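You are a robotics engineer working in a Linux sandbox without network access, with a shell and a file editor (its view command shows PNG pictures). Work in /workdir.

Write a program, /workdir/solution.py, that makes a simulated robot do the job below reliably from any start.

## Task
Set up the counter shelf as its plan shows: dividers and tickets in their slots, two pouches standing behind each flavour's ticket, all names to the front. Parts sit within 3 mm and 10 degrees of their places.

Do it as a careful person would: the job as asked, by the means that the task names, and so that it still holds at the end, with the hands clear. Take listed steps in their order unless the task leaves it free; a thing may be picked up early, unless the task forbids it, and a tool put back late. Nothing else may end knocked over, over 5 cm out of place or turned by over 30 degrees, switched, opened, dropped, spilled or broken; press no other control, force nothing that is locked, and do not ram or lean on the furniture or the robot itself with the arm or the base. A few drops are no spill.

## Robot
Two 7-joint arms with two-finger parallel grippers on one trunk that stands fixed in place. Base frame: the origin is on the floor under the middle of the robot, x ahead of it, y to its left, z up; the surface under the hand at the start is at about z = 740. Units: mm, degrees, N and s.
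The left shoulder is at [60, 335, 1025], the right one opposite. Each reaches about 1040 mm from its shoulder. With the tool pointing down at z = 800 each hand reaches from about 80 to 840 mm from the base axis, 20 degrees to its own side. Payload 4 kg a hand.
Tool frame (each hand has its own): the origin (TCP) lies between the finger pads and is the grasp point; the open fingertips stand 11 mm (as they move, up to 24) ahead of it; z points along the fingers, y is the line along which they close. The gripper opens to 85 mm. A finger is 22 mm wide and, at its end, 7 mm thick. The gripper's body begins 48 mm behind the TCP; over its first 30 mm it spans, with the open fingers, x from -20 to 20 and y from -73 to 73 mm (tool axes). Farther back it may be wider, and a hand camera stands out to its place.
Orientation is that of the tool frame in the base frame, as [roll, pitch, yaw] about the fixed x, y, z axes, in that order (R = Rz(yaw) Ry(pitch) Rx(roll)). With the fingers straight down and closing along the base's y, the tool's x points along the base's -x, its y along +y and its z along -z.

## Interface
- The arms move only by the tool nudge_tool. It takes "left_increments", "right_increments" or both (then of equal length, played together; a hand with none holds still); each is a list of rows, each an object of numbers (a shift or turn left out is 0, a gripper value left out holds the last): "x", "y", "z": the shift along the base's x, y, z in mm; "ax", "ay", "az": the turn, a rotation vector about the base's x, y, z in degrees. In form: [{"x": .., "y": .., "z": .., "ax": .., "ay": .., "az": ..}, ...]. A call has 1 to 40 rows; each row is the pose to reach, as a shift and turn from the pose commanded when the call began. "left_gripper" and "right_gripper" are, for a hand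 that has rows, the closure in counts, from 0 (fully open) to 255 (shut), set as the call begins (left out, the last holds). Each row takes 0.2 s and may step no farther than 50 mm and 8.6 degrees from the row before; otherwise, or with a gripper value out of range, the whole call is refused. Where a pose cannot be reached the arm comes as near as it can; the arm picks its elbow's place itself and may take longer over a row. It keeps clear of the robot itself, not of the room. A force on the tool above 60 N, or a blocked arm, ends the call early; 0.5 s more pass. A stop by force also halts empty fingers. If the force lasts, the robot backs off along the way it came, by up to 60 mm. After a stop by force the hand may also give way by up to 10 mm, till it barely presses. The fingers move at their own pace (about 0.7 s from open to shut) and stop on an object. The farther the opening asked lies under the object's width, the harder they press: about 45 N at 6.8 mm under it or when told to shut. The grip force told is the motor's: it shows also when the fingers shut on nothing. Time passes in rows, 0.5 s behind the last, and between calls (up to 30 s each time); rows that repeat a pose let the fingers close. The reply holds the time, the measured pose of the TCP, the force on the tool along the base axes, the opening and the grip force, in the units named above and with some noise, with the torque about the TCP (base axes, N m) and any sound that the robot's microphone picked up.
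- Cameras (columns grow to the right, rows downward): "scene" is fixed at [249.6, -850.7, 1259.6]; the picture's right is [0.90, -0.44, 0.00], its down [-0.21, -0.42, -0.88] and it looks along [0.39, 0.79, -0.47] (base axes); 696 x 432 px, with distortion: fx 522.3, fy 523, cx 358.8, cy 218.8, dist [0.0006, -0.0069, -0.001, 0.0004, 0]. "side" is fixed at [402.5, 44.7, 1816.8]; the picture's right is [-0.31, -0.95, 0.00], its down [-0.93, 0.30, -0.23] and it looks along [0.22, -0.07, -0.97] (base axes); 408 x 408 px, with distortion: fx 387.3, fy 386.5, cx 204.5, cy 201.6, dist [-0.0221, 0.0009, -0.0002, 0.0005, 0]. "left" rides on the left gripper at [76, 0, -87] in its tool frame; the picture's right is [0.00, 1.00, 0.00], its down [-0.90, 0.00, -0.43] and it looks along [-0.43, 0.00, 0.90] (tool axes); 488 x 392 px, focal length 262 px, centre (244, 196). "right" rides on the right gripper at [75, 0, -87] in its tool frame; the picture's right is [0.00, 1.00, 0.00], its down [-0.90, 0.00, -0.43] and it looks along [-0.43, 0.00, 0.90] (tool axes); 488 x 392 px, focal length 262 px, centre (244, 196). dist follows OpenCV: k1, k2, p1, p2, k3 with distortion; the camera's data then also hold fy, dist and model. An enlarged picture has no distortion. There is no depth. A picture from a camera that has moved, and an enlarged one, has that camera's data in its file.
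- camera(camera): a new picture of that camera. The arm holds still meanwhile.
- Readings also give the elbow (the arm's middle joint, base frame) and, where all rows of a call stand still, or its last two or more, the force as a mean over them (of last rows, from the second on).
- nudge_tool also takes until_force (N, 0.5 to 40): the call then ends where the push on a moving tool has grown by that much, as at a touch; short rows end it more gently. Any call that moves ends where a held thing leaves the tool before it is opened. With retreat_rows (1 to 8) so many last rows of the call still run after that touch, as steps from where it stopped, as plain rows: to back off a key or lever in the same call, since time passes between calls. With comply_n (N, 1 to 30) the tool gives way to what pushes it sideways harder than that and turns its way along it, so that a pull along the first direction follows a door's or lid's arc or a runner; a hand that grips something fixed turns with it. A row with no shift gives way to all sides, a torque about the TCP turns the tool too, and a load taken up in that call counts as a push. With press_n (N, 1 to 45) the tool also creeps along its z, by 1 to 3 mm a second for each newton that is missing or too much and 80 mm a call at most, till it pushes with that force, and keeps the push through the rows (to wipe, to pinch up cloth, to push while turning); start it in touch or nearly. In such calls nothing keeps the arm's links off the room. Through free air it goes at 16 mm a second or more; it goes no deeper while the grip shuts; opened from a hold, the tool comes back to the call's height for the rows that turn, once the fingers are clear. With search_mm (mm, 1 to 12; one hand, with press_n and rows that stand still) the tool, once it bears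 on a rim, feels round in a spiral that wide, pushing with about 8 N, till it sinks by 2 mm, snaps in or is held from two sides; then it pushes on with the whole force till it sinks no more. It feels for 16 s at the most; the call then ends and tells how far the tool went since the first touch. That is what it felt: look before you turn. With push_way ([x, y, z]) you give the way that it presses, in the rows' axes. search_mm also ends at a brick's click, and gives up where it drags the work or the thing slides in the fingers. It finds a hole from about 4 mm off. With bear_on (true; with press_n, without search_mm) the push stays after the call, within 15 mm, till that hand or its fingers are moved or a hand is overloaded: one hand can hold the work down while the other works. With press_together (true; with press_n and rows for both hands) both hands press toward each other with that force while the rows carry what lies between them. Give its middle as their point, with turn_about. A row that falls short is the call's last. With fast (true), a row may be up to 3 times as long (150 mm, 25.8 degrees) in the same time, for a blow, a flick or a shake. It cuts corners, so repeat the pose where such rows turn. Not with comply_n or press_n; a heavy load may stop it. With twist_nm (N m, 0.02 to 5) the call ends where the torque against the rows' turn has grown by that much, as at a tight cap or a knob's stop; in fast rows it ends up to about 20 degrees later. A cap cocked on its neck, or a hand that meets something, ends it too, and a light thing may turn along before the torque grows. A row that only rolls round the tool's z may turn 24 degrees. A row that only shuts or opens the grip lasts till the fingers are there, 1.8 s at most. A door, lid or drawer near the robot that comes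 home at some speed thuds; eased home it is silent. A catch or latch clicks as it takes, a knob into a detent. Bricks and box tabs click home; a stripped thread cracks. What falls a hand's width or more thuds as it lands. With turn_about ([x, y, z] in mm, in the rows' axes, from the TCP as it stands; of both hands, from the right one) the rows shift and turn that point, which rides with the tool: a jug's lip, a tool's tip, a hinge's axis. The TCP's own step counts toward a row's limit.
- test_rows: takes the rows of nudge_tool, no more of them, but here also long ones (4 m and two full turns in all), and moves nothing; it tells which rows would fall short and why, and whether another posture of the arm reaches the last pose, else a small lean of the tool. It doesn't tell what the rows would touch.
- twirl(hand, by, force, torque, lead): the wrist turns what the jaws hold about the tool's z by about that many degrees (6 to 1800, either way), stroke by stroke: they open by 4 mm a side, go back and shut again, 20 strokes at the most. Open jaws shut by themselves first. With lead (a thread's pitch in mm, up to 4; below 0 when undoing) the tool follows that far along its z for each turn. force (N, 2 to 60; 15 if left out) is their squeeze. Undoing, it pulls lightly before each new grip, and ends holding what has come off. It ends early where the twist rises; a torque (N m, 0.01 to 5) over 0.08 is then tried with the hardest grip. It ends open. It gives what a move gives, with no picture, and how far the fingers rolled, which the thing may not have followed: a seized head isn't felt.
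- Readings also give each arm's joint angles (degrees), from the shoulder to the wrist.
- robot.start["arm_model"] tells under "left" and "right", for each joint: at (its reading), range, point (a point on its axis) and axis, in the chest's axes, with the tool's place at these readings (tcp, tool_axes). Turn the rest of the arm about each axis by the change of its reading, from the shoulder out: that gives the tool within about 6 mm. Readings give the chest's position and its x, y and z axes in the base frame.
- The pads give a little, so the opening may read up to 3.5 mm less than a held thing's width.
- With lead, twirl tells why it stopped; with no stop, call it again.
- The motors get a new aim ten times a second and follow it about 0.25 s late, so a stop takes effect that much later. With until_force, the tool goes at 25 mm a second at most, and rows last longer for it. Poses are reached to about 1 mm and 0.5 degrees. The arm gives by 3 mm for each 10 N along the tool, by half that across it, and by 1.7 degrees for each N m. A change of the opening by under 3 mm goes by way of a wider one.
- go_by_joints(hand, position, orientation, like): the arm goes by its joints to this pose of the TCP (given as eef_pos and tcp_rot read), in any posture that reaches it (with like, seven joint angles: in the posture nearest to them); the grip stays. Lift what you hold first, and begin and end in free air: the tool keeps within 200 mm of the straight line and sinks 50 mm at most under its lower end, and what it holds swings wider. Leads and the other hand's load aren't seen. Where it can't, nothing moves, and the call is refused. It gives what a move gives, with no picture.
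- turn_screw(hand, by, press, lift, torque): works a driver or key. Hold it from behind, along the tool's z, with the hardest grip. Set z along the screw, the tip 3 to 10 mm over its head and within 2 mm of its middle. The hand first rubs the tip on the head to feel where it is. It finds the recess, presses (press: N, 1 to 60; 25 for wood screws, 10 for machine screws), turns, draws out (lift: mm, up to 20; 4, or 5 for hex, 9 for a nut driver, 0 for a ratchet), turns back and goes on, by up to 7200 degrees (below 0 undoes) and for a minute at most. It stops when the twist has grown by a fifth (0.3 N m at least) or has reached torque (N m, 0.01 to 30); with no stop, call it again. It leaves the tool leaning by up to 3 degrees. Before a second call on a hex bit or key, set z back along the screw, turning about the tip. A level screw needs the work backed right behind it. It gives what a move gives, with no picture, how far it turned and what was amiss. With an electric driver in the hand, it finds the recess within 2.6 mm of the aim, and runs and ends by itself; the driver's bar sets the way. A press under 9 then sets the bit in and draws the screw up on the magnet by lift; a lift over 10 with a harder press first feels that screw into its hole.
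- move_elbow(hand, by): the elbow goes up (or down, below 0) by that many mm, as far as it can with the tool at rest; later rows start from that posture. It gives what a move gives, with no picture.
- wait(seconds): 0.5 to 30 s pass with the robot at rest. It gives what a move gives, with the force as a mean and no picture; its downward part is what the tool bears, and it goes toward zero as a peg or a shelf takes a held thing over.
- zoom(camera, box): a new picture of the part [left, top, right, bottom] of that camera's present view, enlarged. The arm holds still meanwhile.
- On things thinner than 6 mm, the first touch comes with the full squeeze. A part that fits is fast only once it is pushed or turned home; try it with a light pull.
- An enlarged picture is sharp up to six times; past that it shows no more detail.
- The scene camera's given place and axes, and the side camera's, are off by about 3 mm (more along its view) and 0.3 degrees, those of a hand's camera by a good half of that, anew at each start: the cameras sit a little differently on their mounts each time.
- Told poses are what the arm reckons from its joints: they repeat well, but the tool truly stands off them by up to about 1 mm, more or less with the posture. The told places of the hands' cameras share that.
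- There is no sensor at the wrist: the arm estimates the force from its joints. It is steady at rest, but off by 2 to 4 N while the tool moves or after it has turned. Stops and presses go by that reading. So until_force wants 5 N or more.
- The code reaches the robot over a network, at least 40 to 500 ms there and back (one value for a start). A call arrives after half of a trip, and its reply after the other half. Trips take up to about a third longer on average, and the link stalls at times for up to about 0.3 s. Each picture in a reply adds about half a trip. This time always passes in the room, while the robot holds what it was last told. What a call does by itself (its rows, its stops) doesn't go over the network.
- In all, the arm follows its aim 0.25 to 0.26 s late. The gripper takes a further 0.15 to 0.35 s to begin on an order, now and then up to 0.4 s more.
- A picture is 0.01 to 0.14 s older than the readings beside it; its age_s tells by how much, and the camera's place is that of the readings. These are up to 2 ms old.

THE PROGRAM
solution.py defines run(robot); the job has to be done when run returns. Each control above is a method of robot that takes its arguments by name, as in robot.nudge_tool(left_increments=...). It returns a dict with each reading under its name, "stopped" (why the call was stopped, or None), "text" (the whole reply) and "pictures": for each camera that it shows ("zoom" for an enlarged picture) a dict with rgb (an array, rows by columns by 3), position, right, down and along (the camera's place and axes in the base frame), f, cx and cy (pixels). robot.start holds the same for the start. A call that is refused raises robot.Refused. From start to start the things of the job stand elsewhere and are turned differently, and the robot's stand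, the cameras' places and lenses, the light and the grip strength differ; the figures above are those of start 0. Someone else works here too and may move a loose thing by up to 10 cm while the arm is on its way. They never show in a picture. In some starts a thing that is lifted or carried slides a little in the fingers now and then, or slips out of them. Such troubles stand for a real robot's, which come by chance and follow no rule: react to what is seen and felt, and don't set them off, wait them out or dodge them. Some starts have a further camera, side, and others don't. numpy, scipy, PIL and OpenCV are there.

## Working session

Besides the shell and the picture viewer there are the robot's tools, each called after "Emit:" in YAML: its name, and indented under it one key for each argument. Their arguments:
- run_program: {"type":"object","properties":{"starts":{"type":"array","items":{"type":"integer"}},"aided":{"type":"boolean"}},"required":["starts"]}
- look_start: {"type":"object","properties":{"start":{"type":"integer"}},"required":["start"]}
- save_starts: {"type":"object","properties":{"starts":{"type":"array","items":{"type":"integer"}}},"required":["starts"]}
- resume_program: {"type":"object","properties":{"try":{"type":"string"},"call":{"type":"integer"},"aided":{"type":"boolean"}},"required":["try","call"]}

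Start 0 reads:
clock: 0.0
left_eef_pos: [446.7, 107.9, 1053.5]
left_tcp_rot: [-179.9, 0.0, 180.0]
left_force: [0.0, 0.0, 0.0]
left_torque: [0.0, 0.0, 0.0]
left_gripper_width: 85.2
left_gripper_force: 0.0
left_joint angles: [2.8, 24.0, -41.2, 80.9, 15.7, 80.8, 136.0]
left_elbow: [227.9, 328.9, 1411.0]
right_eef_pos: [478.6, -258.8, 1075.9]
right_tcp_rot: [-180.0, 0.2, 179.9]
right_force: [0.0, 0.0, 0.0]
right_torque: [0.0, 0.0, 0.0]
right_gripper_width: 85.2
right_gripper_force: 0.1
right_joint angles: [-33.5, 31.3, -73.4, 81.2, 30.1, 88.9, 142.1]
right_elbow: [233.0, -456.1, 1387.2]
chest position: [0.1, 0.1, 1024.8]
chest axes: [[1.0, 0.0004, 0.0], [-0.0004, 1.0, 0.0], [0.0, 0.0, 1.0]]
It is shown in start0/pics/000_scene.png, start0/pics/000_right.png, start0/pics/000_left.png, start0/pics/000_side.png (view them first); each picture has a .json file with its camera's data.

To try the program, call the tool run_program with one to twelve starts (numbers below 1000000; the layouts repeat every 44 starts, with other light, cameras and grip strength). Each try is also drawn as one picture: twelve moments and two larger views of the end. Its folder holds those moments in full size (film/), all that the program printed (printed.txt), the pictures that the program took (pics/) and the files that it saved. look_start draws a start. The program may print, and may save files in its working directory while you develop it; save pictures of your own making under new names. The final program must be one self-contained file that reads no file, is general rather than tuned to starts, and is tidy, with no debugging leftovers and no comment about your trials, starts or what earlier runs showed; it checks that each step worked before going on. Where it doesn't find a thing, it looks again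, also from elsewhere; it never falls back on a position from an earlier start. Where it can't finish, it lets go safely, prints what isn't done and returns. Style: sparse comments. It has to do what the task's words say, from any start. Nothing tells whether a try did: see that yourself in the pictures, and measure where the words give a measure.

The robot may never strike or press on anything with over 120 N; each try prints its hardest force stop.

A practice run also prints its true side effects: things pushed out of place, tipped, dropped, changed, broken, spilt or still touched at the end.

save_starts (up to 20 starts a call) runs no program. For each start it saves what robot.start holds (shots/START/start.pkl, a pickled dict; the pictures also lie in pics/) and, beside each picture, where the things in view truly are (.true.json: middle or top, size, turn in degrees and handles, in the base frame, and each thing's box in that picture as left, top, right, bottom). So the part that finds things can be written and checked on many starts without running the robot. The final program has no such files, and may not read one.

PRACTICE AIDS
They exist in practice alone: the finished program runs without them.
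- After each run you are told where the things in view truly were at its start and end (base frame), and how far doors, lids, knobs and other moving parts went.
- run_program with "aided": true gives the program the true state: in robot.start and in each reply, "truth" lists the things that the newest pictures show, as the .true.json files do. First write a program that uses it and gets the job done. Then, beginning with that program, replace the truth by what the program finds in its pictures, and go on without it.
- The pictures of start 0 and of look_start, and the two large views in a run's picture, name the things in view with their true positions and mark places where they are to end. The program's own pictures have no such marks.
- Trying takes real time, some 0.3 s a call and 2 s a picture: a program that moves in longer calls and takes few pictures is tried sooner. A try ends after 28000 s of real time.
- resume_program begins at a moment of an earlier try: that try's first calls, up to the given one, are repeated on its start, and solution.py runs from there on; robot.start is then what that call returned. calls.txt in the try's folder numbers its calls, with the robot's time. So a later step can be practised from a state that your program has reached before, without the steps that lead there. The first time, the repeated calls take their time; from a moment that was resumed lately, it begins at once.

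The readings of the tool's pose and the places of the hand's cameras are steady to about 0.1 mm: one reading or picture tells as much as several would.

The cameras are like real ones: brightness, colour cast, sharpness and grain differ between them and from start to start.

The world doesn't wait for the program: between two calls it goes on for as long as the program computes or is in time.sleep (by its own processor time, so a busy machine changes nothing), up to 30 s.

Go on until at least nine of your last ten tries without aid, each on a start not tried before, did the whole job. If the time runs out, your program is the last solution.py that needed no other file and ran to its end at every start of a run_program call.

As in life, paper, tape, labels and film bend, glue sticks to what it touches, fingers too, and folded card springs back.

```bash
cd /workdir; ls -laR . | head -50; cat start0/pics/*.json; nproc; python3 -V
```

```text
.:
total 16
drwxr-xr-x  4 agent agent 4096 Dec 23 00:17 .
drwxr-xr-x 22 root  root  4096 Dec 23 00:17 ..
drwxr-xr-x  2 agent agent 4096 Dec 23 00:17 pics
drwxr-xr-x  3 agent agent 4096 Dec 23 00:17 start0

./pics:
total 8
drwxr-xr-x 2 agent agent 4096 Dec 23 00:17 .
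drwxr-xr-x 4 agent agent 4096 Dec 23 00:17 ..

./start0:
total 12
drwxr-xr-x 3 agent agent 4096 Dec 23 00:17 .
drwxr-xr-x 4 agent agent 4096 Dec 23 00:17 ..
drwxr-xr-x 2 agent agent 4096 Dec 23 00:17 pics

./start0/pics:
total 1236
drwxr-xr-x 2 agent agent   4096 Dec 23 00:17 .
drwxr-xr-x 3 agent agent   4096 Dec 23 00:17 ..
-rw-r--r-- 1 agent agent    194 Jan  1  1970 000_left.json
-rw-r--r-- 1 agent agent 233912 Jan  1  1970 000_left.png
-rw-r--r-- 1 agent agent    195 Jan  1  1970 000_right.json
-rw-r--r-- 1 agent agent 239778 Jan  1  1970 000_right.png
-rw-r--r-- 1 agent agent    273 Jan  1  1970 000_scene.json
-rw-r--r-- 1 agent agent 501711 Jan  1  1970 000_scene.png
-rw-r--r-- 1 agent agent    274 Jan  1  1970 000_side.json
-rw-r--r-- 1 agent agent 254353 Jan  1  1970 000_side.png
{"position": [371.0, 108.2, 1140.7], "right": [0.0003, 1.0, -0.0023], "down": [0.9024, 0.0007, 0.4308], "along": [0.4308, -0.0022, -0.9024], "f": 261.8, "cx": 244.0, "cy": 196.0, "age_s": 0.046}{"position": [403.6, -258.2, 1162.2], "right": [0.001, 1.0, -0.0004], "down": [0.9013, -0.0006, 0.4333], "along": [0.4333, -0.0008, -0.9013], "f": 261.8, "cx": 244.0, "cy": 196.0, "age_s": 0.032}{"position": [249.6, -850.7, 1259.6], "right": [0.898, -0.4399, 0.0], "down": [-0.2081, -0.4247, -0.8811], "along": [0.3876, 0.7912, -0.473], "f": 522.3, "cx": 358.8, "cy": 218.8, "fy": 523.0, "dist": [0.0006, -0.0069, -0.001, 0.0004, 0], "model": "radial", "age_s": 0.091}{"position": [402.5, 44.7, 1816.8], "right": [-0.3055, -0.9522, 0.0], "down": [-0.9262, 0.2972, -0.2321], "along": [0.221, -0.0709, -0.9727], "f": 387.3, "cx": 204.5, "cy": 201.6, "fy": 386.5, "dist": [-0.0221, 0.0009, -0.0002, 0.0005, 0], "model": "radial", "age_s": 0.093}2
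Python 3.13.15
```

View /workdir/start0/pics/000_scene.png

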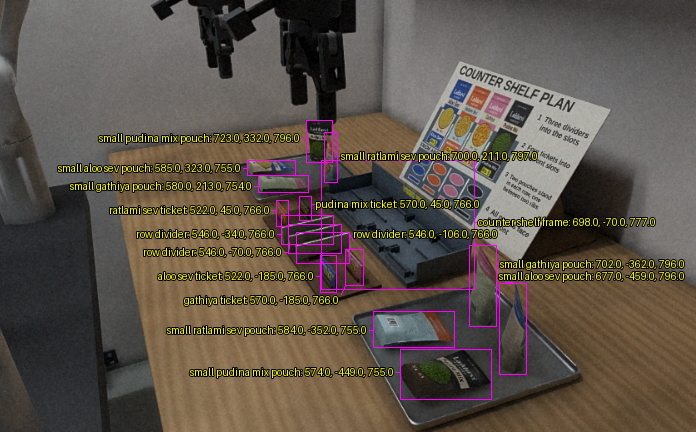

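View /workdir/start0/pics/000_right.png

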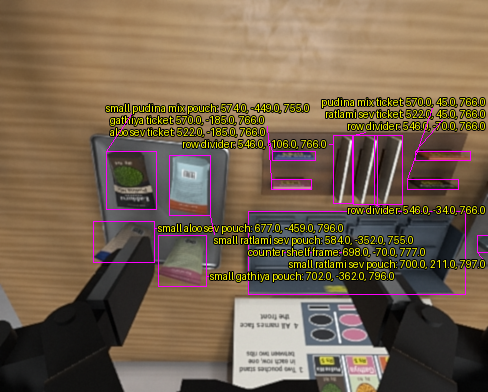

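View /workdir/start0/pics/000_left.png

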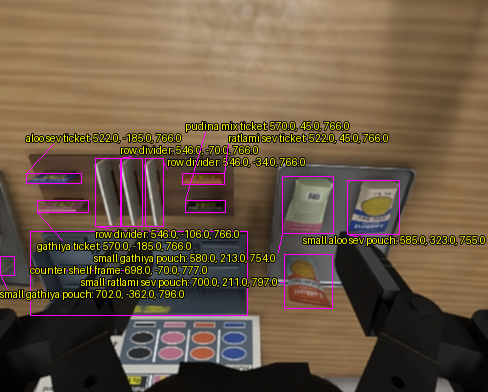

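View /workdir/start0/pics/000_side.png

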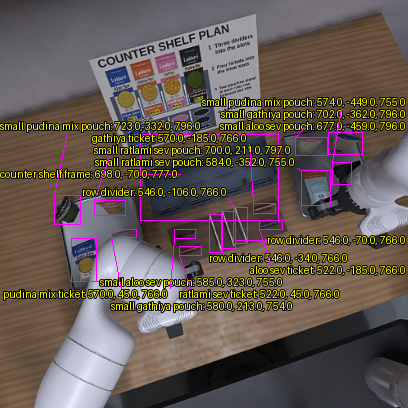

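Emit:
save_starts:
  starts: [0,1,2,3,4,5,6,7,8,9,10,11,12,13,14,15,16,17,18,19]

```text
shots/0: start.pkl, pics/000_scene.true.json, pics/000_right.true.json, pics/000_left.true.json, pics/000_side.true.json
shots/1: start.pkl, pics/000_scene.true.json, pics/000_right.true.json, pics/000_left.true.json, pics/000_side.true.json
shots/2: start.pkl, pics/000_scene.true.json, pics/000_right.true.json, pics/000_left.true.json, pics/000_side.true.json
shots/3: start.pkl, pics/000_scene.true.json, pics/000_right.true.json, pics/000_left.true.json, pics/000_side.true.json
shots/4: start.pkl, pics/000_scene.true.json, pics/000_right.true.json, pics/000_left.true.json, pics/000_side.true.json
shots/5: start.pkl, pics/000_scene.true.json, pics/000_right.true.json, pics/000_left.true.json, pics/000_side.true.json
shots/6: start.pkl, pics/000_scene.true.json, pics/000_right.true.json, pics/000_left.true.json, pics/000_side.true.json
shots/7: start.pkl, pics/000_scene.true.json, pics/000_right.true.json, pics/000_left.true.json, pics/000_side.true.json
shots/8: start.pkl, pics/000_scene.true.json, pics/000_right.true.json, pics/000_left.true.json, pics/000_side.true.json
shots/9: start.pkl, pics/000_scene.true.json, pics/000_right.true.json, pics/000_left.true.json, pics/000_side.true.json
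shots/10: start.pkl, pics/000_scene.true.json, pics/000_right.true.json, pics/000_left.true.json, pics/000_side.true.json
shots/11: start.pkl, pics/000_scene.true.json, pics/000_right.true.json, pics/000_left.true.json, pics/000_side.true.json
shots/12: start.pkl, pics/000_scene.true.json, pics/000_right.true.json, pics/000_left.true.json, pics/000_side.true.json
shots/13: start.pkl, pics/000_scene.true.json, pics/000_right.true.json, pics/000_left.true.json, pics/000_side.true.json
shots/14: start.pkl, pics/000_scene.true.json, pics/000_right.true.json, pics/000_left.true.json, pics/000_side.true.json
shots/15: start.pkl, pics/000_scene.true.json, pics/000_right.true.json, pics/000_left.true.json, pics/000_side.true.json
shots/16: start.pkl, pics/000_scene.true.json, pics/000_right.true.json, pics/000_left.true.json, pics/000_side.true.json
shots/17: start.pkl, pics/000_scene.true.json, pics/000_right.true.json, pics/000_left.true.json, pics/000_side.true.json
shots/18: start.pkl, pics/000_scene.true.json, pics/000_right.true.json, pics/000_left.true.json, pics/000_side.true.json
shots/19: start.pkl, pics/000_scene.true.json, pics/000_right.true.json, pics/000_left.true.json, pics/000_side.true.json
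```

Emit:
save_starts:
  starts: [20,21,22,23,24,25,26,27,28,29,30,31]

```text
shots/20: start.pkl, pics/000_scene.true.json, pics/000_right.true.json, pics/000_left.true.json, pics/000_side.true.json
shots/21: start.pkl, pics/000_scene.true.json, pics/000_right.true.json, pics/000_left.true.json, pics/000_side.true.json
shots/22: start.pkl, pics/000_scene.true.json, pics/000_right.true.json, pics/000_left.true.json, pics/000_side.true.json
shots/23: start.pkl, pics/000_scene.true.json, pics/000_right.true.json, pics/000_left.true.json, pics/000_side.true.json
shots/24: start.pkl, pics/000_scene.true.json, pics/000_right.true.json, pics/000_left.true.json, pics/000_side.true.json
shots/25: start.pkl, pics/000_scene.true.json, pics/000_right.true.json, pics/000_left.true.json, pics/000_side.true.json
shots/26: start.pkl, pics/000_scene.true.json, pics/000_right.true.json, pics/000_left.true.json, pics/000_side.true.json
shots/27: start.pkl, pics/000_scene.true.json, pics/000_right.true.json, pics/000_left.true.json, pics/000_side.true.json
shots/28: start.pkl, pics/000_scene.true.json, pics/000_right.true.json, pics/000_left.true.json, pics/000_side.true.json
shots/29: start.pkl, pics/000_scene.true.json, pics/000_right.true.json, pics/000_left.true.json, pics/000_side.true.json
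shots/30: start.pkl, pics/000_scene.true.json, pics/000_right.true.json, pics/000_left.true.json, pics/000_side.true.json
shots/31: start.pkl, pics/000_scene.true.json, pics/000_right.true.json, pics/000_left.true.json, pics/000_side.true.json
```

```bash
cd /workdir; ls shots/0 shots/0/pics; cat shots/0/pics/000_scene.true.json; python3 -c "
import pickle
d=pickle.load(open('shots/0/start.pkl','rb'))
for k,v in d.items():
    if k=='pictures':
        for c,p in v.items(): print(c,{a:(b if a!='rgb' else b.shape) for a,b in p.items()})
    else: print(k,repr(v))
"; pip list 2>/dev/null; free -g; which gcc g++ cc
```

```text
shots/0:
pics
start.pkl

shots/0/pics:
000_left.json
000_left.png
000_left.true.json
000_right.json
000_right.png
000_right.true.json
000_scene.json
000_scene.png
000_scene.true.json
000_side.json
000_side.png
000_side.true.json
{"time_s": 0.0, "things": [{"name": "counter shelf frame", "centre": [698.0, -70.0, 777.0], "size": [366.0, 128.0, 75.0], "yaw": -90.0, "tilt": 0, "foot_top_z": [740.0, 815.0], "box": [321, 160, 474, 289]}, {"name": "row divider", "centre": [546.0, -34.0, 766.0], "size": [3.0, 102.0, 36.0], "yaw": -90.0, "tilt": 0, "foot_top_z": [748.0, 784.0], "box": [281, 215, 333, 244]}, {"name": "row divider", "centre": [546.0, -70.0, 766.0], "size": [3.0, 102.0, 36.0], "yaw": -90.0, "tilt": 0, "foot_top_z": [748.0, 784.0], "box": [288, 224, 341, 253]}, {"name": "row divider", "centre": [546.0, -106.0, 766.0], "size": [3.0, 102.0, 36.0], "yaw": -90.0, "tilt": 0, "foot_top_z": [748.0, 784.0], "box": [296, 232, 349, 263]}, {"name": "aloo sev ticket", "centre": [522.0, -185.0, 766.0], "size": [60.0, 3.0, 36.0], "yaw": -90.0, "tilt": 0, "foot_top_z": [748.0, 784.0], "box": [320, 255, 336, 292]}, {"name": "small aloo sev pouch", "centre": [585.0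, 323.0, 755.0], "size": [68.0, 29.0, 105.0], "yaw": -88.0, "tilt": 98, "foot_top_z": [732.0, 777.0], "box": [247, 160, 295, 175]}, {"name": "small aloo sev pouch", "centre": [677.0, -459.0, 796.0], "size": [68.0, 29.0, 105.0], "yaw": 60.0, "tilt": 0, "foot_top_z": [744.0, 849.0], "box": [499, 283, 526, 374]}, {"name": "ratlami sev ticket", "centre": [522.0, 45.0, 766.0], "size": [60.0, 3.0, 36.0], "yaw": -90.0, "tilt": 0, "foot_top_z": [748.0, 784.0], "box": [276, 200, 288, 226]}, {"name": "small ratlami sev pouch", "centre": [584.0, -352.0, 755.0], "size": [68.0, 29.0, 105.0], "yaw": 79.0, "tilt": 98, "foot_top_z": [733.0, 776.0], "box": [373, 311, 454, 347]}, {"name": "small ratlami sev pouch", "centre": [700.0, 211.0, 797.0], "size": [68.0, 29.0, 105.0], "yaw": -102.0, "tilt": 0, "foot_top_z": [744.0, 849.0], "box": [324, 132, 337, 182]}, {"name": "gathiya ticket", "centre": [570.0, -185.0, 766.0], "size": [60.0, 3.0, 36.0], "yaw": -90.0, "tilt": 0, "foot_top_z": [748.0, 784.0], "box": [345, 249, 363, 285]}, {"name": "small gathiya pouch", "centre": [580.0, 213.0, 754.0], "size": [68.0, 29.0, 104.0], "yaw": 84.0, "tilt": 100, "foot_top_z": [731.0, 778.0], "box": [258, 175, 308, 192]}, {"name": "small gathiya pouch", "centre": [702.0, -362.0, 796.0], "size": [68.0, 29.0, 104.0], "yaw": 76.0, "tilt": 0, "foot_top_z": [744.0, 848.0], "box": [469, 245, 496, 326]}, {"name": "pudina mix ticket", "centre": [570.0, 45.0, 766.0], "size": [60.0, 3.0, 36.0], "yaw": -90.0, "tilt": 0, "foot_top_z": [748.0, 784.0], "box": [299, 196, 311, 220]}, {"name": "small pudina mix pouch", "centre": [574.0, -449.0, 755.0], "size": [68.0, 29.0, 104.0], "yaw": -93.0, "tilt": 97, "foot_top_z": [732.0, 777.0], "box": [400, 349, 491, 399]}, {"name": "small pudina mix pouch", "centre": [723.0, 332.0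, 796.0], "size": [68.0, 29.0, 104.0], "yaw": -41.0, "tilt": 0, "foot_top_z": [744.0, 848.0], "box": [306, 120, 332, 162]}]}stopped None
text 'clock: 0.0\nleft_eef_pos: [446.7, 107.9, 1053.5]\nleft_tcp_rot: [-179.9, 0.0, 180.0]\nleft_force: [0.0, 0.0, 0.0]\nleft_torque: [0.0, 0.0, 0.0]\nleft_gripper_width: 85.2\nleft_gripper_force: 0.0\nleft_joint angles: [2.8, 24.0, -41.2, 80.9, 15.7, 80.8, 136.0]\nleft_elbow: [227.9, 328.9, 1411.0]\nright_eef_pos: [478.6, -258.8, 1075.9]\nright_tcp_rot: [-180.0, 0.2, 179.9]\nright_force: [0.0, 0.0, 0.0]\nright_torque: [0.0, 0.0, 0.0]\nright_gripper_width: 85.2\nright_gripper_force: 0.1\nright_joint angles: [-33.5, 31.3, -73.4, 81.2, 30.1, 88.9, 142.1]\nright_elbow: [233.0, -456.1, 1387.2]\nchest position: [0.1, 0.1, 1024.8]\nchest axes: [[1.0, 0.0004, 0.0], [-0.0004, 1.0, 0.0], [0.0, 0.0, 1.0]]'
clock 0.0
left_eef_pos [446.7, 107.9, 1053.5]
left_tcp_rot [-179.9, 0.0, 180.0]
left_force [0.0, 0.0, 0.0]
left_torque [0.0, 0.0, 0.0]
left_gripper_width 85.2
left_gripper_force 0.0
left_joint angles [2.8, 24.0, -41.2, 80.9, 15.7, 80.8, 136.0]
left_elbow [227.9, 328.9, 1411.0]
right_eef_pos [478.6, -258.8, 1075.9]
right_tcp_rot [-180.0, 0.2, 179.9]
right_force [0.0, 0.0, 0.0]
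right_torque [0.0, 0.0, 0.0]
right_gripper_width 85.2
right_gripper_force 0.1
right_joint angles [-33.5, 31.3, -73.4, 81.2, 30.1, 88.9, 142.1]
right_elbow [233.0, -456.1, 1387.2]
chest position [0.1, 0.1, 1024.8]
chest axes [[1.0, 0.0004, 0.0], [-0.0004, 1.0, 0.0], [0.0, 0.0, 1.0]]
scene {'position': array([ 249.6, -850.7, 1259.6]), 'right': array([ 0.898 , -0.4399,  0.    ]), 'down': array([-0.2081, -0.4247, -0.8811]), 'along': array([ 0.3876,  0.7912, -0.473 ]), 'f': 522.3, 'cx': 358.8, 'cy': 218.8, 'fy': 523.0, 'dist': array([ 0.0006, -0.0069, -0.001 ,  0.0004,  0.    ]), 'model': 'radial', 'age_s': 0.091, 'rgb': (432, 696, 3)}
right {'position': array([ 403.6, -258.2, 1162.2]), 'right': array([ 1.e-03,  1.e+00, -4.e-04]), 'down': array([ 9.013e-01, -6.000e-04,  4.333e-01]), 'along': array([ 4.333e-01, -8.000e-04, -9.013e-01]), 'f': 261.8, 'cx': 244.0, 'cy': 196.0, 'age_s': 0.032, 'rgb': (392, 488, 3)}
left {'position': array([ 371. ,  108.2, 1140.7]), 'right': array([ 3.0e-04,  1.0e+00, -2.3e-03]), 'down': array([9.024e-01, 7.000e-04, 4.308e-01]), 'along': array([ 0.4308, -0.0022, -0.9024]), 'f': 261.8, 'cx': 244.0, 'cy': 196.0, 'age_s': 0.046, 'rgb': (392, 488, 3)}
side {'position': array([ 402.5,   44.7, 1816.8]), 'right': array([-0.3055, -0.9522,  0.    ]), 'down': array([-0.9262,  0.2972, -0.2321]), 'along': array([ 0.221 , -0.0709, -0.9727]), 'f': 387.3, 'cx': 204.5, 'cy': 201.6, 'fy': 386.5, 'dist': array([-0.0221,  0.0009, -0.0002,  0.0005,  0.    ]), 'model': 'radial', 'age_s': 0.093, 'rgb': (408, 408, 3)}
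arm_model {'left': {'at': [2.78, 24.03, -41.23, 80.87, 15.72, 80.84, 136.04], 'range': [[-175.0, 175.0], [-126.0, 126.0], [-175.0, 175.0], [2.0, 145.0], [-175.0, 175.0], [-117.0, 117.0], [-175.0, 175.0]], 'point': [[60.0, 330.0, -128.4], [60.3, 335.4, 0.0], [146.2, 337.6, 192.1], [227.7, 328.8, 386.0], [371.6, 181.2, 354.9], [446.8, 108.4, 338.2], [446.8, 107.9, 170.8]], 'axis': [[0.0, 0.0, -1.0], [0.0486, 0.9988, 0.0], [0.4068, -0.0198, 0.9133], [0.6378, 0.7219, -0.2685], [0.7103, -0.6861, -0.1574], [0.6946, 0.7194, -0.001], [0.0007, -0.002, -1.0]], 'slides': [False, False, False, False, False, False, False], 'tcp': [446.8, 107.7, 28.7], 'tool_axes': [[-1.0, 0.0007, -0.0007], [0.0007, 1.0, -0.002], [0.0007, -0.002, -1.0]]}, 'right': {'at': [-33.52, 31.35, -73.43, 81.24, 30.06, 88.91, 142.08], 'range': [[-175.0, 175.0], [-126.0, 126.0], [-175.0, 175.0], [2.0, 145.0], [-175.0, 175.0], [-117.0, 117.0], [-175.0, 175.0]], 'point': [[60.0, -330.0, -128.4], [57.0, -334.5, 0.0], [144.8, -400.2, 179.7], [232.7, -456.3, 362.5], [393.9, -324.1, 362.3], [477.5, -259.0, 360.5], [478.0, -258.9, 193.1]], 'axis': [[0.0, 0.0, 1.0], [0.5522, 0.8337, 0.0], [-0.4337, 0.2872, -0.854], [-0.525, 0.6898, 0.4986], [-0.7898, -0.6131, 0.0165], [-0.6132, 0.7899, -0.0025], [-0.0035, 0.0005, 1.0]], 'slides': [False, False, False, False, False, False, False], 'tcp': [478.5, -259.0, 51.0], 'tool_axes': [[-1.0, 0.0017, -0.0035], [0.0017, 1.0, -0.0005], [0.0035, -0.0005, -1.0]]}}
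               total        used        free      shared  buff/cache   available
Mem:               3           0           3           0           0           3
Swap:              0           0           0which: no gcc in (/usr/local/sbin:/usr/local/bin:/usr/sbin:/usr/bin:/sbin:/bin)
which: no g++ in (/usr/local/sbin:/usr/local/bin:/usr/sbin:/usr/bin:/sbin:/bin)
which: no cc in (/usr/local/sbin:/usr/local/bin:/usr/sbin:/usr/bin:/sbin:/bin)
```

```bash
cd /workdir; mkdir -p tmp; cat > tmp/l.py <<'E'
import json,glob,pickle
for s in range(32):
    th={}
    for f in glob.glob(f'shots/{s}/pics/*.true.json'):
        for t in json.load(open(f))['things']:
            th[(t['name'],tuple(t['centre']))]=t
    d=pickle.load(open(f'shots/{s}/start.pkl','rb'))
    print('==',s,d['left_eef_pos'],d['right_eef_pos'],d['chest position'],d['pictures']['scene']['position'],list(d['pictures']), d['pictures'].get('side',{}).get('position'))
    for k,t in sorted(th.items()):
        if s<8 or 'frame' in k[0]: print('   ',t['name'],t['centre'],t['size'],t['yaw'],t['tilt'],t['foot_top_z'],[ (a,b) for a,b in t.items() if a not in('name','centre','size','yaw','tilt','foot_top_z','box')])
E
python3 tmp/l.py; python3 -c "
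import cv2,scipy,numpy,PIL;print(cv2.__version__,scipy.__version__,numpy.__version__,PIL.__version__)
import pkgutil;print([m.name for m in pkgutil.iter_modules() if 'site-packages' in str(m.module_finder)])"
```

```text
== 0 [446.7, 107.9, 1053.5] [478.6, -258.8, 1075.9] [0.1, 0.1, 1024.8] [ 249.6 -850.7 1259.6] ['scene', 'right', 'left', 'side'] [ 402.5   44.7 1816.8]
    aloo sev ticket [522.0, -185.0, 766.0] [60.0, 3.0, 36.0] -90.0 0 [748.0, 784.0] []
    counter shelf frame [698.0, -70.0, 777.0] [366.0, 128.0, 75.0] -90.0 0 [740.0, 815.0] []
    gathiya ticket [570.0, -185.0, 766.0] [60.0, 3.0, 36.0] -90.0 0 [748.0, 784.0] []
    pudina mix ticket [570.0, 45.0, 766.0] [60.0, 3.0, 36.0] -90.0 0 [748.0, 784.0] []
    ratlami sev ticket [522.0, 45.0, 766.0] [60.0, 3.0, 36.0] -90.0 0 [748.0, 784.0] []
    row divider [546.0, -106.0, 766.0] [3.0, 102.0, 36.0] -90.0 0 [748.0, 784.0] []
    row divider [546.0, -70.0, 766.0] [3.0, 102.0, 36.0] -90.0 0 [748.0, 784.0] []
    row divider [546.0, -34.0, 766.0] [3.0, 102.0, 36.0] -90.0 0 [748.0, 784.0] []
    small aloo sev pouch [585.0, 323.0, 755.0] [68.0, 29.0, 105.0] -88.0 98 [732.0, 777.0] []
    small aloo sev pouch [677.0, -459.0, 796.0] [68.0, 29.0, 105.0] 60.0 0 [744.0, 849.0] []
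    small gathiya pouch [580.0, 213.0, 754.0] [68.0, 29.0, 104.0] 84.0 100 [731.0, 778.0] []
    small gathiya pouch [702.0, -362.0, 796.0] [68.0, 29.0, 104.0] 76.0 0 [744.0, 848.0] []
    small pudina mix pouch [574.0, -449.0, 755.0] [68.0, 29.0, 104.0] -93.0 97 [732.0, 777.0] []
    small pudina mix pouch [723.0, 332.0, 796.0] [68.0, 29.0, 104.0] -41.0 0 [744.0, 848.0] []
    small ratlami sev pouch [584.0, -352.0, 755.0] [68.0, 29.0, 105.0] 79.0 98 [733.0, 776.0] []
    small ratlami sev pouch [700.0, 211.0, 797.0] [68.0, 29.0, 105.0] -102.0 0 [744.0, 849.0] []
== 1 [454.6, 69.3, 1054.3] [443.1, -315.5, 1057.4] [0.2, 0.0, 1024.8] [  157.6 -1282.3  1183.1] ['scene', 'right', 'left', 'side'] [ 600.8 -104.6 1821. ]
    aloo sev ticket [472.0, -235.0, 766.0] [60.0, 3.0, 36.0] -90.0 0 [748.0, 784.0] []
    counter shelf frame [648.0, -120.0, 777.0] [366.0, 128.0, 75.0] -90.0 0 [740.0, 815.0] []
    gathiya ticket [520.0, -235.0, 766.0] [60.0, 3.0, 36.0] -90.0 0 [748.0, 784.0] []
    pudina mix ticket [520.0, -5.0, 766.0] [60.0, 3.0, 36.0] -90.0 0 [748.0, 784.0] []
    ratlami sev ticket [472.0, -5.0, 766.0] [60.0, 3.0, 36.0] -90.0 0 [748.0, 784.0] []
    row divider [496.0, -156.0, 766.0] [3.0, 102.0, 36.0] -90.0 0 [748.0, 784.0] []
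    row divider [496.0, -120.0, 766.0] [3.0, 102.0, 36.0] -90.0 0 [748.0, 784.0] []
    row divider [496.0, -84.0, 766.0] [3.0, 102.0, 36.0] -90.0 0 [748.0, 784.0] []
    small aloo sev pouch [529.0, 262.0, 755.0] [68.0, 29.0, 105.0] -86.0 98 [732.0, 777.0] []
    small aloo sev pouch [639.0, -498.0, 796.0] [68.0, 29.0, 105.0] -87.0 0 [744.0, 849.0] []
    small gathiya pouch [529.0, 151.0, 754.0] [68.0, 29.0, 104.0] 87.0 100 [731.0, 778.0] []
    small gathiya pouch [648.0, -397.0, 796.0] [68.0, 29.0, 104.0] 77.0 0 [744.0, 848.0] []
    small pudina mix pouch [522.0, -485.0, 755.0] [68.0, 29.0, 104.0] -92.0 97 [732.0, 777.0] []
    small pudina mix pouch [648.0, 232.0, 796.0] [68.0, 29.0, 104.0] -9.0 0 [744.0, 848.0] []
    small ratlami sev pouch [531.0, -388.0, 755.0] [68.0, 29.0, 105.0] 80.0 98 [733.0, 776.0] []
    small ratlami sev pouch [648.0, 154.0, 797.0] [68.0, 29.0, 105.0] -100.0 0 [744.0, 849.0] []
== 2 [440.0, 132.8, 1048.2] [485.1, -244.8, 995.0] [-0.0, -0.1, 1024.8] [ 150.4 -768.  1171.9] ['scene', 'right', 'left', 'side'] [ 500.5  274.4 1772.5]
    aloo sev ticket [522.0, -135.0, 766.0] [60.0, 3.0, 36.0] -90.0 0 [748.0, 784.0] []
    counter shelf frame [698.0, -20.0, 777.0] [366.0, 128.0, 75.0] -90.0 0 [740.0, 815.0] []
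    gathiya ticket [570.0, -135.0, 766.0] [60.0, 3.0, 36.0] -90.0 0 [748.0, 784.0] []
    pudina mix ticket [570.0, 95.0, 766.0] [60.0, 3.0, 36.0] -90.0 0 [748.0, 784.0] []
    ratlami sev ticket [522.0, 95.0, 766.0] [60.0, 3.0, 36.0] -90.0 0 [748.0, 784.0] []
    row divider [546.0, -56.0, 766.0] [3.0, 102.0, 36.0] -90.0 0 [748.0, 784.0] []
    row divider [546.0, -20.0, 766.0] [3.0, 102.0, 36.0] -90.0 0 [748.0, 784.0] []
    row divider [546.0, 16.0, 766.0] [3.0, 102.0, 36.0] -90.0 0 [748.0, 784.0] []
    small aloo sev pouch [579.0, 362.0, 755.0] [68.0, 29.0, 105.0] -86.0 98 [732.0, 777.0] []
    small aloo sev pouch [676.0, -391.0, 796.0] [68.0, 29.0, 105.0] -80.0 0 [744.0, 849.0] []
    small gathiya pouch [579.0, 251.0, 754.0] [68.0, 29.0, 104.0] 87.0 100 [731.0, 778.0] []
    small gathiya pouch [673.0, -289.0, 796.0] [68.0, 29.0, 104.0] 84.0 0 [744.0, 848.0] []
    small pudina mix pouch [558.0, -391.0, 755.0] [68.0, 29.0, 104.0] -85.0 97 [732.0, 777.0] []
    small pudina mix pouch [697.0, 357.0, 796.0] [68.0, 29.0, 104.0] 96.0 0 [744.0, 848.0] []
    small ratlami sev pouch [555.0, -294.0, 755.0] [68.0, 29.0, 105.0] 87.0 98 [733.0, 776.0] []
    small ratlami sev pouch [698.0, 254.0, 797.0] [68.0, 29.0, 105.0] -100.0 0 [744.0, 849.0] []
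== 3 [453.1, 79.8, 1047.1] [498.9, -337.1, 1025.2] [-0.1, 0.0, 1024.8] [ -48.7 -808.2 1075.3] ['scene', 'right', 'left', 'side'] [ 607.   -23.6 1824.6]
    aloo sev ticket [457.0, -250.0, 766.0] [60.0, 3.0, 36.0] -92.0 0 [748.0, 784.0] []
    counter shelf frame [648.0, -120.0, 777.0] [366.0, 128.0, 75.0] -90.0 0 [740.0, 815.0] []
    gathiya ticket [505.0, -252.0, 766.0] [60.0, 3.0, 36.0] -92.0 0 [748.0, 784.0] []
    pudina mix ticket [514.0, -22.0, 766.0] [60.0, 3.0, 36.0] -92.0 0 [748.0, 784.0] []
    ratlami sev ticket [466.0, -20.0, 766.0] [60.0, 3.0, 36.0] -92.0 0 [748.0, 784.0] []
    row divider [484.0, -172.0, 766.0] [3.0, 102.0, 36.0] -92.0 0 [748.0, 784.0] []
    row divider [486.0, -136.0, 766.0] [3.0, 102.0, 36.0] -92.0 0 [748.0, 784.0] []
    row divider [487.0, -100.0, 766.0] [3.0, 102.0, 36.0] -92.0 0 [748.0, 784.0] []
    small aloo sev pouch [529.0, 262.0, 755.0] [68.0, 29.0, 105.0] -86.0 98 [732.0, 777.0] []
    small aloo sev pouch [655.0, -496.0, 796.0] [68.0, 29.0, 105.0] -87.0 0 [744.0, 849.0] []
    small gathiya pouch [529.0, 151.0, 754.0] [68.0, 29.0, 104.0] 87.0 100 [731.0, 778.0] []
    small gathiya pouch [663.0, -395.0, 796.0] [68.0, 29.0, 104.0] 77.0 0 [744.0, 848.0] []
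    small pudina mix pouch [538.0, -483.0, 755.0] [68.0, 29.0, 104.0] -92.0 97 [732.0, 777.0] []
    small pudina mix pouch [638.0, 269.0, 796.0] [68.0, 29.0, 104.0] -113.0 0 [744.0, 848.0] []
    small ratlami sev pouch [546.0, -387.0, 755.0] [68.0, 29.0, 105.0] 80.0 98 [733.0, 776.0] []
    small ratlami sev pouch [648.0, 154.0, 797.0] [68.0, 29.0, 105.0] -100.0 0 [744.0, 849.0] []
== 4 [507.7, 194.6, 1001.1] [514.9, -172.4, 1014.8] [0.1, 0.2, 1024.8] [ 184.4 -775.  1136.1] ['scene', 'right', 'left', 'side'] [  50.5  -59.4 2083.5]
    aloo sev ticket [472.0, -85.0, 766.0] [60.0, 3.0, 36.0] -90.0 0 [748.0, 784.0] []
    counter shelf frame [648.0, 30.0, 777.0] [366.0, 128.0, 75.0] -90.0 0 [740.0, 815.0] []
    gathiya ticket [520.0, -85.0, 766.0] [60.0, 3.0, 36.0] -90.0 0 [748.0, 784.0] []
    pudina mix ticket [520.0, 145.0, 766.0] [60.0, 3.0, 36.0] -90.0 0 [748.0, 784.0] []
    ratlami sev ticket [472.0, 145.0, 766.0] [60.0, 3.0, 36.0] -90.0 0 [748.0, 784.0] []
    row divider [496.0, -6.0, 766.0] [3.0, 102.0, 36.0] -90.0 0 [748.0, 784.0] []
    row divider [496.0, 30.0, 766.0] [3.0, 102.0, 36.0] -90.0 0 [748.0, 784.0] []
    row divider [496.0, 66.0, 766.0] [3.0, 102.0, 36.0] -90.0 0 [748.0, 784.0] []
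    small aloo sev pouch [529.0, 412.0, 755.0] [68.0, 29.0, 105.0] -86.0 98 [732.0, 777.0] []
    small aloo sev pouch [649.0, -336.0, 796.0] [68.0, 29.0, 105.0] -45.0 0 [744.0, 849.0] []
    small gathiya pouch [529.0, 301.0, 754.0] [68.0, 29.0, 104.0] 87.0 100 [731.0, 778.0] []
    small gathiya pouch [651.0, -245.0, 796.0] [68.0, 29.0, 104.0] 83.0 0 [744.0, 848.0] []
    small pudina mix pouch [534.0, -344.0, 755.0] [68.0, 29.0, 104.0] -86.0 97 [732.0, 777.0] []
    small pudina mix pouch [647.0, 407.0, 796.0] [68.0, 29.0, 104.0] 96.0 0 [744.0, 848.0] []
    small ratlami sev pouch [534.0, -247.0, 755.0] [68.0, 29.0, 105.0] 86.0 98 [733.0, 776.0] []
    small ratlami sev pouch [648.0, 304.0, 797.0] [68.0, 29.0, 105.0] -100.0 0 [744.0, 849.0] []
== 5 [512.6, 181.2, 1028.7] [495.6, -224.3, 1058.8] [-0.0, 0.1, 1024.9] [  173.4 -1123.8  1392.5] ['scene', 'right', 'left', 'side'] [ 609.9   63.2 1832.4]
    aloo sev ticket [522.0, -135.0, 766.0] [60.0, 3.0, 36.0] -90.0 0 [748.0, 784.0] []
    counter shelf frame [698.0, -20.0, 777.0] [366.0, 128.0, 75.0] -90.0 0 [740.0, 815.0] []
    gathiya ticket [570.0, -135.0, 766.0] [60.0, 3.0, 36.0] -90.0 0 [748.0, 784.0] []
    pudina mix ticket [570.0, 95.0, 766.0] [60.0, 3.0, 36.0] -90.0 0 [748.0, 784.0] []
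    ratlami sev ticket [522.0, 95.0, 766.0] [60.0, 3.0, 36.0] -90.0 0 [748.0, 784.0] []
    row divider [546.0, -56.0, 766.0] [3.0, 102.0, 36.0] -90.0 0 [748.0, 784.0] []
    row divider [546.0, -20.0, 766.0] [3.0, 102.0, 36.0] -90.0 0 [748.0, 784.0] []
    row divider [546.0, 16.0, 766.0] [3.0, 102.0, 36.0] -90.0 0 [748.0, 784.0] []
    small aloo sev pouch [579.0, 362.0, 755.0] [68.0, 29.0, 105.0] -86.0 98 [732.0, 777.0] []
    small aloo sev pouch [692.0, -424.0, 796.0] [68.0, 29.0, 105.0] 10.0 0 [744.0, 849.0] []
    small gathiya pouch [579.0, 251.0, 754.0] [68.0, 29.0, 104.0] 87.0 100 [731.0, 778.0] []
    small gathiya pouch [700.0, -302.0, 796.0] [68.0, 29.0, 104.0] 76.0 0 [744.0, 848.0] []
    small pudina mix pouch [572.0, -388.0, 755.0] [68.0, 29.0, 104.0] -93.0 97 [732.0, 777.0] []
    small pudina mix pouch [686.0, 361.0, 796.0] [68.0, 29.0, 104.0] 179.0 0 [744.0, 848.0] []
    small ratlami sev pouch [582.0, -291.0, 755.0] [68.0, 29.0, 105.0] 79.0 98 [733.0, 776.0] []
    small ratlami sev pouch [698.0, 254.0, 797.0] [68.0, 29.0, 105.0] -100.0 0 [744.0, 849.0] []
== 6 [464.4, 282.2, 1067.5] [514.0, -176.2, 1020.6] [-0.1, 0.1, 1024.7] [ 374.8 -789.4 1113.8] ['scene', 'right', 'left', 'side'] [ 185.5  379.6 2099.5]
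    aloo sev ticket [466.0, -49.0, 766.0] [60.0, 3.0, 36.0] -90.0 0 [748.0, 784.0] []
    counter shelf frame [648.0, 80.0, 777.0] [366.0, 128.0, 75.0] -90.0 0 [740.0, 815.0] []
    gathiya ticket [514.0, -49.0, 766.0] [60.0, 3.0, 36.0] -90.0 0 [748.0, 784.0] []
    pudina mix ticket [514.0, 181.0, 766.0] [60.0, 3.0, 36.0] -90.0 0 [748.0, 784.0] []
    ratlami sev ticket [466.0, 181.0, 766.0] [60.0, 3.0, 36.0] -90.0 0 [748.0, 784.0] []
    row divider [490.0, 30.0, 766.0] [3.0, 102.0, 36.0] -90.0 0 [748.0, 784.0] []
    row divider [490.0, 66.0, 766.0] [3.0, 102.0, 36.0] -90.0 0 [748.0, 784.0] []
    row divider [490.0, 102.0, 766.0] [3.0, 102.0, 36.0] -90.0 0 [748.0, 784.0] []
    small aloo sev pouch [529.0, 461.0, 755.0] [68.0, 29.0, 105.0] -86.0 98 [732.0, 777.0] []
    small aloo sev pouch [650.0, -300.0, 796.0] [68.0, 29.0, 105.0] -85.0 0 [744.0, 849.0] []
    small gathiya pouch [529.0, 351.0, 754.0] [68.0, 29.0, 104.0] 87.0 100 [731.0, 778.0] []
    small gathiya pouch [656.0, -199.0, 796.0] [68.0, 29.0, 104.0] 79.0 0 [744.0, 848.0] []
    small pudina mix pouch [533.0, -290.0, 755.0] [68.0, 29.0, 104.0] -90.0 97 [732.0, 777.0] []
    small pudina mix pouch [648.0, 456.0, 796.0] [68.0, 29.0, 104.0] 96.0 0 [744.0, 848.0] []
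    small ratlami sev pouch [538.0, -194.0, 755.0] [68.0, 29.0, 105.0] 82.0 98 [733.0, 776.0] []
    small ratlami sev pouch [648.0, 354.0, 797.0] [68.0, 29.0, 105.0] -100.0 0 [744.0, 849.0] []
== 7 [443.3, 122.3, 1091.7] [416.2, -195.4, 1086.1] [0.1, -0.1, 1024.7] [ 200.8 -835.9 1249.7] ['scene', 'right', 'left', 'side'] [ 417.1   31.3 1815.4]
    aloo sev ticket [511.0, -196.0, 766.0] [60.0, 3.0, 36.0] -93.0 0 [748.0, 784.0] []
    counter shelf frame [698.0, -70.0, 777.0] [366.0, 128.0, 75.0] -90.0 0 [740.0, 815.0] []
    gathiya ticket [559.0, -198.0, 766.0] [60.0, 3.0, 36.0] -93.0 0 [748.0, 784.0] []
    pudina mix ticket [570.0, 32.0, 766.0] [60.0, 3.0, 36.0] -93.0 0 [748.0, 784.0] []
    ratlami sev ticket [522.0, 34.0, 766.0] [60.0, 3.0, 36.0] -93.0 0 [748.0, 784.0] []
    row divider [539.0, -118.0, 766.0] [3.0, 102.0, 36.0] -93.0 0 [748.0, 784.0] []
    row divider [541.0, -82.0, 766.0] [3.0, 102.0, 36.0] -93.0 0 [748.0, 784.0] []
    row divider [542.0, -46.0, 766.0] [3.0, 102.0, 36.0] -93.0 0 [748.0, 784.0] []
    small aloo sev pouch [579.0, 312.0, 755.0] [68.0, 29.0, 105.0] -86.0 98 [732.0, 777.0] []
    small aloo sev pouch [697.0, -443.0, 796.0] [68.0, 29.0, 105.0] -77.0 0 [744.0, 849.0] []
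    small gathiya pouch [579.0, 201.0, 754.0] [68.0, 29.0, 104.0] 87.0 100 [731.0, 778.0] []
    small gathiya pouch [688.0, -343.0, 796.0] [68.0, 29.0, 104.0] 87.0 0 [744.0, 848.0] []
    small pudina mix pouch [580.0, -452.0, 755.0] [68.0, 29.0, 104.0] -81.0 97 [732.0, 777.0] []
    small pudina mix pouch [697.0, 307.0, 796.0] [68.0, 29.0, 104.0] 96.0 0 [744.0, 848.0] []
    small ratlami sev pouch [571.0, -355.0, 755.0] [68.0, 29.0, 105.0] 91.0 98 [733.0, 776.0] []
    small ratlami sev pouch [698.0, 204.0, 797.0] [68.0, 29.0, 105.0] -100.0 0 [744.0, 849.0] []
== 8 [444.8, 116.6, 1058.0] [541.6, -316.3, 995.1] [-0.1, 0.1, 1024.7] [   91.3 -1220.6  1213.7] ['scene', 'right', 'left', 'side'] [ 688.9 -132.1 1826.8]
    counter shelf frame [748.0, -120.0, 777.0] [366.0, 128.0, 75.0] -90.0 0 [740.0, 815.0] []
== 9 [474.6, 335.4, 1002.9] [449.9, -95.2, 1034.4] [0.0, -0.3, 1024.7] [ 136.4 -721.1 1070.3] ['scene', 'right', 'left', 'side'] [ 592.3 -272.8 1753.1]
    counter shelf frame [648.0, 80.0, 777.0] [366.0, 128.0, 75.0] -90.0 0 [740.0, 815.0] []
== 10 [500.1, 211.9, 1007.4] [492.9, -229.6, 1020.0] [0.0, 0.1, 1024.9] [  268.  -1116.1  1437.1] ['scene', 'right', 'left', 'side'] [ 455.2   36.5 1816.1]
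    counter shelf frame [748.0, -20.0, 777.0] [366.0, 128.0, 75.0] -90.0 0 [740.0, 815.0] []
== 11 [454.0, 299.0, 1050.5] [506.4, -197.5, 992.8] [0.1, -0.0, 1024.7] [  197.6 -1074.   1119.7] ['scene', 'right', 'left', 'side'] [ 408.1   19.1 1799.3]
    counter shelf frame [742.0, 75.0, 777.0] [366.0, 128.0, 75.0] -91.0 0 [740.0, 815.0] []
== 12 [503.8, 203.2, 1041.1] [537.3, -323.2, 993.3] [0.1, -0.1, 1024.8] [  89.6 -743.5 1177.7] ['scene', 'right', 'left', 'side'] [ 628.9   97.1 1820.7]
    counter shelf frame [693.0, -31.0, 777.0] [366.0, 128.0, 75.0] -89.0 0 [740.0, 815.0] []
== 13 [506.5, 197.7, 1027.2] [506.0, -197.0, 1038.8] [0.0, -0.1, 1024.8] [ -123.2 -1019.7  1171.5] ['scene', 'right', 'left', 'side'] [ 576.8  118.7 1823.7]
    counter shelf frame [648.0, 30.0, 777.0] [366.0, 128.0, 75.0] -90.0 0 [740.0, 815.0] []
== 14 [447.3, 107.4, 1072.2] [418.1, -191.5, 1076.2] [-0.1, -0.1, 1024.7] [ 272.  -923.2 1069.2] ['scene', 'right', 'left', 'side'] [ 599.8 -328.9 1786.1]
    counter shelf frame [648.0, -70.0, 777.0] [366.0, 128.0, 75.0] -90.0 0 [740.0, 815.0] []
== 15 [491.1, 233.0, 1028.8] [486.0, -243.4, 1027.3] [-0.1, -0.0, 1025.0] [ 186.7 -758.  1210.3] ['scene', 'right', 'left', 'side'] [ 442.4    5.2 1810.5]
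    counter shelf frame [748.0, -20.0, 777.0] [366.0, 128.0, 75.0] -90.0 0 [740.0, 815.0] []
== 16 [529.6, 120.9, 989.7] [478.3, -257.4, 1055.5] [0.0, -0.1, 1024.7] [  -56.8 -1036.2  1328.5] ['scene', 'right', 'left', 'side'] [ 663.3   -9.1 1824. ]
    counter shelf frame [748.0, -70.0, 777.0] [366.0, 128.0, 75.0] -90.0 0 [740.0, 815.0] []
== 17 [487.6, 240.4, 1042.3] [487.8, -237.8, 1041.3] [0.0, -0.0, 1024.9] [ 166.5 -726.8 1238.1] ['scene', 'right', 'left', 'side'] [ 674.  -116.9 1819.7]
    counter shelf frame [748.0, -20.0, 777.0] [366.0, 128.0, 75.0] -90.0 0 [740.0, 815.0] []
== 18 [507.1, 194.9, 1001.1] [531.8, -349.1, 1018.9] [0.1, 0.1, 1024.8] [ 245.5 -897.9 1065.9] ['scene', 'right', 'left', 'side'] [ 433.6  204.  1784.2]
    counter shelf frame [748.0, -70.0, 777.0] [366.0, 128.0, 75.0] -90.0 0 [740.0, 815.0] []
== 19 [452.2, 302.5, 1064.8] [524.6, -140.0, 1002.3] [-0.0, -0.1, 1024.8] [  69.9 -665.8 1195.9] ['scene', 'right', 'left', 'side'] [ 346.4 -251.  1756.6]
    counter shelf frame [648.0, 80.0, 777.0] [366.0, 128.0, 75.0] -90.0 0 [740.0, 815.0] []
== 20 [509.2, 190.1, 985.8] [575.8, -374.1, 984.6] [-0.1, -0.1, 1024.9] [  -49.  -1472.7  1526. ] ['scene', 'right', 'left', 'side'] [ 374.6  -63.  1804.7]
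    counter shelf frame [691.0, -75.0, 777.0] [366.0, 128.0, 75.0] -90.0 0 [740.0, 815.0] []
== 21 [414.0, 199.9, 1078.2] [505.9, -197.1, 1049.7] [-0.1, 0.1, 1024.7] [ 246.6 -829.4 1145.5] ['scene', 'right', 'left', 'side'] [ 401.9  178.7 1789.5]
    counter shelf frame [698.0, -20.0, 777.0] [366.0, 128.0, 75.0] -90.0 0 [740.0, 815.0] []
== 22 [491.9, 231.1, 1032.5] [466.2, -279.8, 1064.5] [-0.2, 0.1, 1025.0] [ 263.  -816.3 1277.2] ['scene', 'right', 'left', 'side'] [ 415.2  -54.1 1833.6]
    counter shelf frame [696.0, -25.0, 777.0] [366.0, 128.0, 75.0] -90.0 0 [740.0, 815.0] []
== 23 [495.3, 224.4, 1063.6] [485.0, -245.3, 1044.5] [-0.0, 0.3, 1024.8] [   13.7 -1097.2  1288. ] ['scene', 'right', 'left', 'side'] [ 264.2 -218.5 2135.4]
    counter shelf frame [698.0, -20.0, 777.0] [366.0, 128.0, 75.0] -90.0 0 [740.0, 815.0] []
== 24 [452.2, 83.8, 1089.9] [485.8, -244.3, 1055.7] [-0.1, 0.3, 1024.8] [ 190.4 -898.9 1088.7] ['scene', 'right', 'left', 'side'] [ 560.6   12.2 1825.8]
    counter shelf frame [648.0, -70.0, 777.0] [366.0, 128.0, 75.0] -90.0 0 [740.0, 815.0] []
== 25 [431.8, 158.3, 1073.6] [479.5, -254.9, 1010.4] [0.2, 0.0, 1024.8] [ 229.  -826.5 1201. ] ['scene', 'right', 'left', 'side'] [ 243.4 -374.1 2096.5]
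    counter shelf frame [698.0, -20.0, 777.0] [366.0, 128.0, 75.0] -90.0 0 [740.0, 815.0] []
== 26 [500.5, 212.3, 1059.8] [522.3, -147.5, 1015.0] [0.0, -0.1, 1024.8] [   92.3 -1048.3  1332.9] ['scene', 'right', 'left', 'side'] [ 570.2  121.9 1819.9]
    counter shelf frame [698.0, 30.0, 777.0] [366.0, 128.0, 75.0] -90.0 0 [740.0, 815.0] []
== 27 [433.3, 153.7, 1051.5] [472.8, -268.3, 1021.1] [0.1, 0.1, 1024.6] [ 346.7 -846.4 1239.8] ['scene', 'right', 'left', 'side'] [ 367.1 -287.  1773.7]
    counter shelf frame [698.0, -20.0, 777.0] [366.0, 128.0, 75.0] -90.0 0 [740.0, 815.0] []
== 28 [513.0, 180.1, 1000.2] [509.7, -188.0, 990.8] [0.1, -0.0, 1024.9] [   35.  -1040.1  1421.1] ['scene', 'right', 'left', 'side'] [ 392.6  255.2 1788.4]
    counter shelf frame [698.0, -20.0, 777.0] [366.0, 128.0, 75.0] -90.0 0 [740.0, 815.0] []
== 29 [484.2, 246.0, 1023.9] [439.0, -136.3, 1061.4] [-0.1, 0.0, 1024.7] [ -305.7 -1307.3  1176. ] ['scene', 'right', 'left', 'side'] [ 419.    -2.7 1816.7]
    counter shelf frame [698.0, 80.0, 777.0] [366.0, 128.0, 75.0] -90.0 0 [740.0, 815.0] []
== 30 [501.8, 206.4, 998.8] [511.9, -183.7, 1030.4] [0.1, 0.0, 1024.9] [ 284.3 -810.  1250.1] ['scene', 'right', 'left', 'side'] [ 688.8 -321.3 1765.6]
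    counter shelf frame [698.0, -20.0, 777.0] [366.0, 128.0, 75.0] -90.0 0 [740.0, 815.0] []
== 31 [500.6, 211.2, 1054.8] [473.1, -267.5, 1000.4] [0.0, -0.1, 1024.8] [ 238.4 -775.  1255.4] ['scene', 'right', 'left', 'side'] [ 394.3 -103.  1801. ]
    counter shelf frame [698.0, -20.0, 777.0] [366.0, 128.0, 75.0] -90.0 0 [740.0, 815.0] []
4.12.0 1.16.1 2.3.5 12.3.0
['OpenGL', 'PIL', 'absl', 'etils', 'fsspec', 'glfw', 'importlib_resources', 'mujoco', 'numpy', 'scipy', 'typing_extensions', 'zipp']
```

```bash
cd /workdir; cat > tmp/m.py <<'E'
import pickle,numpy as np,cv2
for g in range(2):
  for cam,n in (('scene',3),):
    ims=[]
    for s in range(g*9,g*9+9):
        d=pickle.load(open(f'shots/{s}/start.pkl','rb'))
        ims.append(cv2.resize(d['pictures'][cam]['rgb'],(696,432)))
    cv2.imwrite(f'tmp/m_{cam}{g}.png',np.vstack([np.hstack(ims[i:i+3]) for i in (0,3,6)])[...,::-1])
E
python3 tmp/m.py
```

```text
(no output)
```

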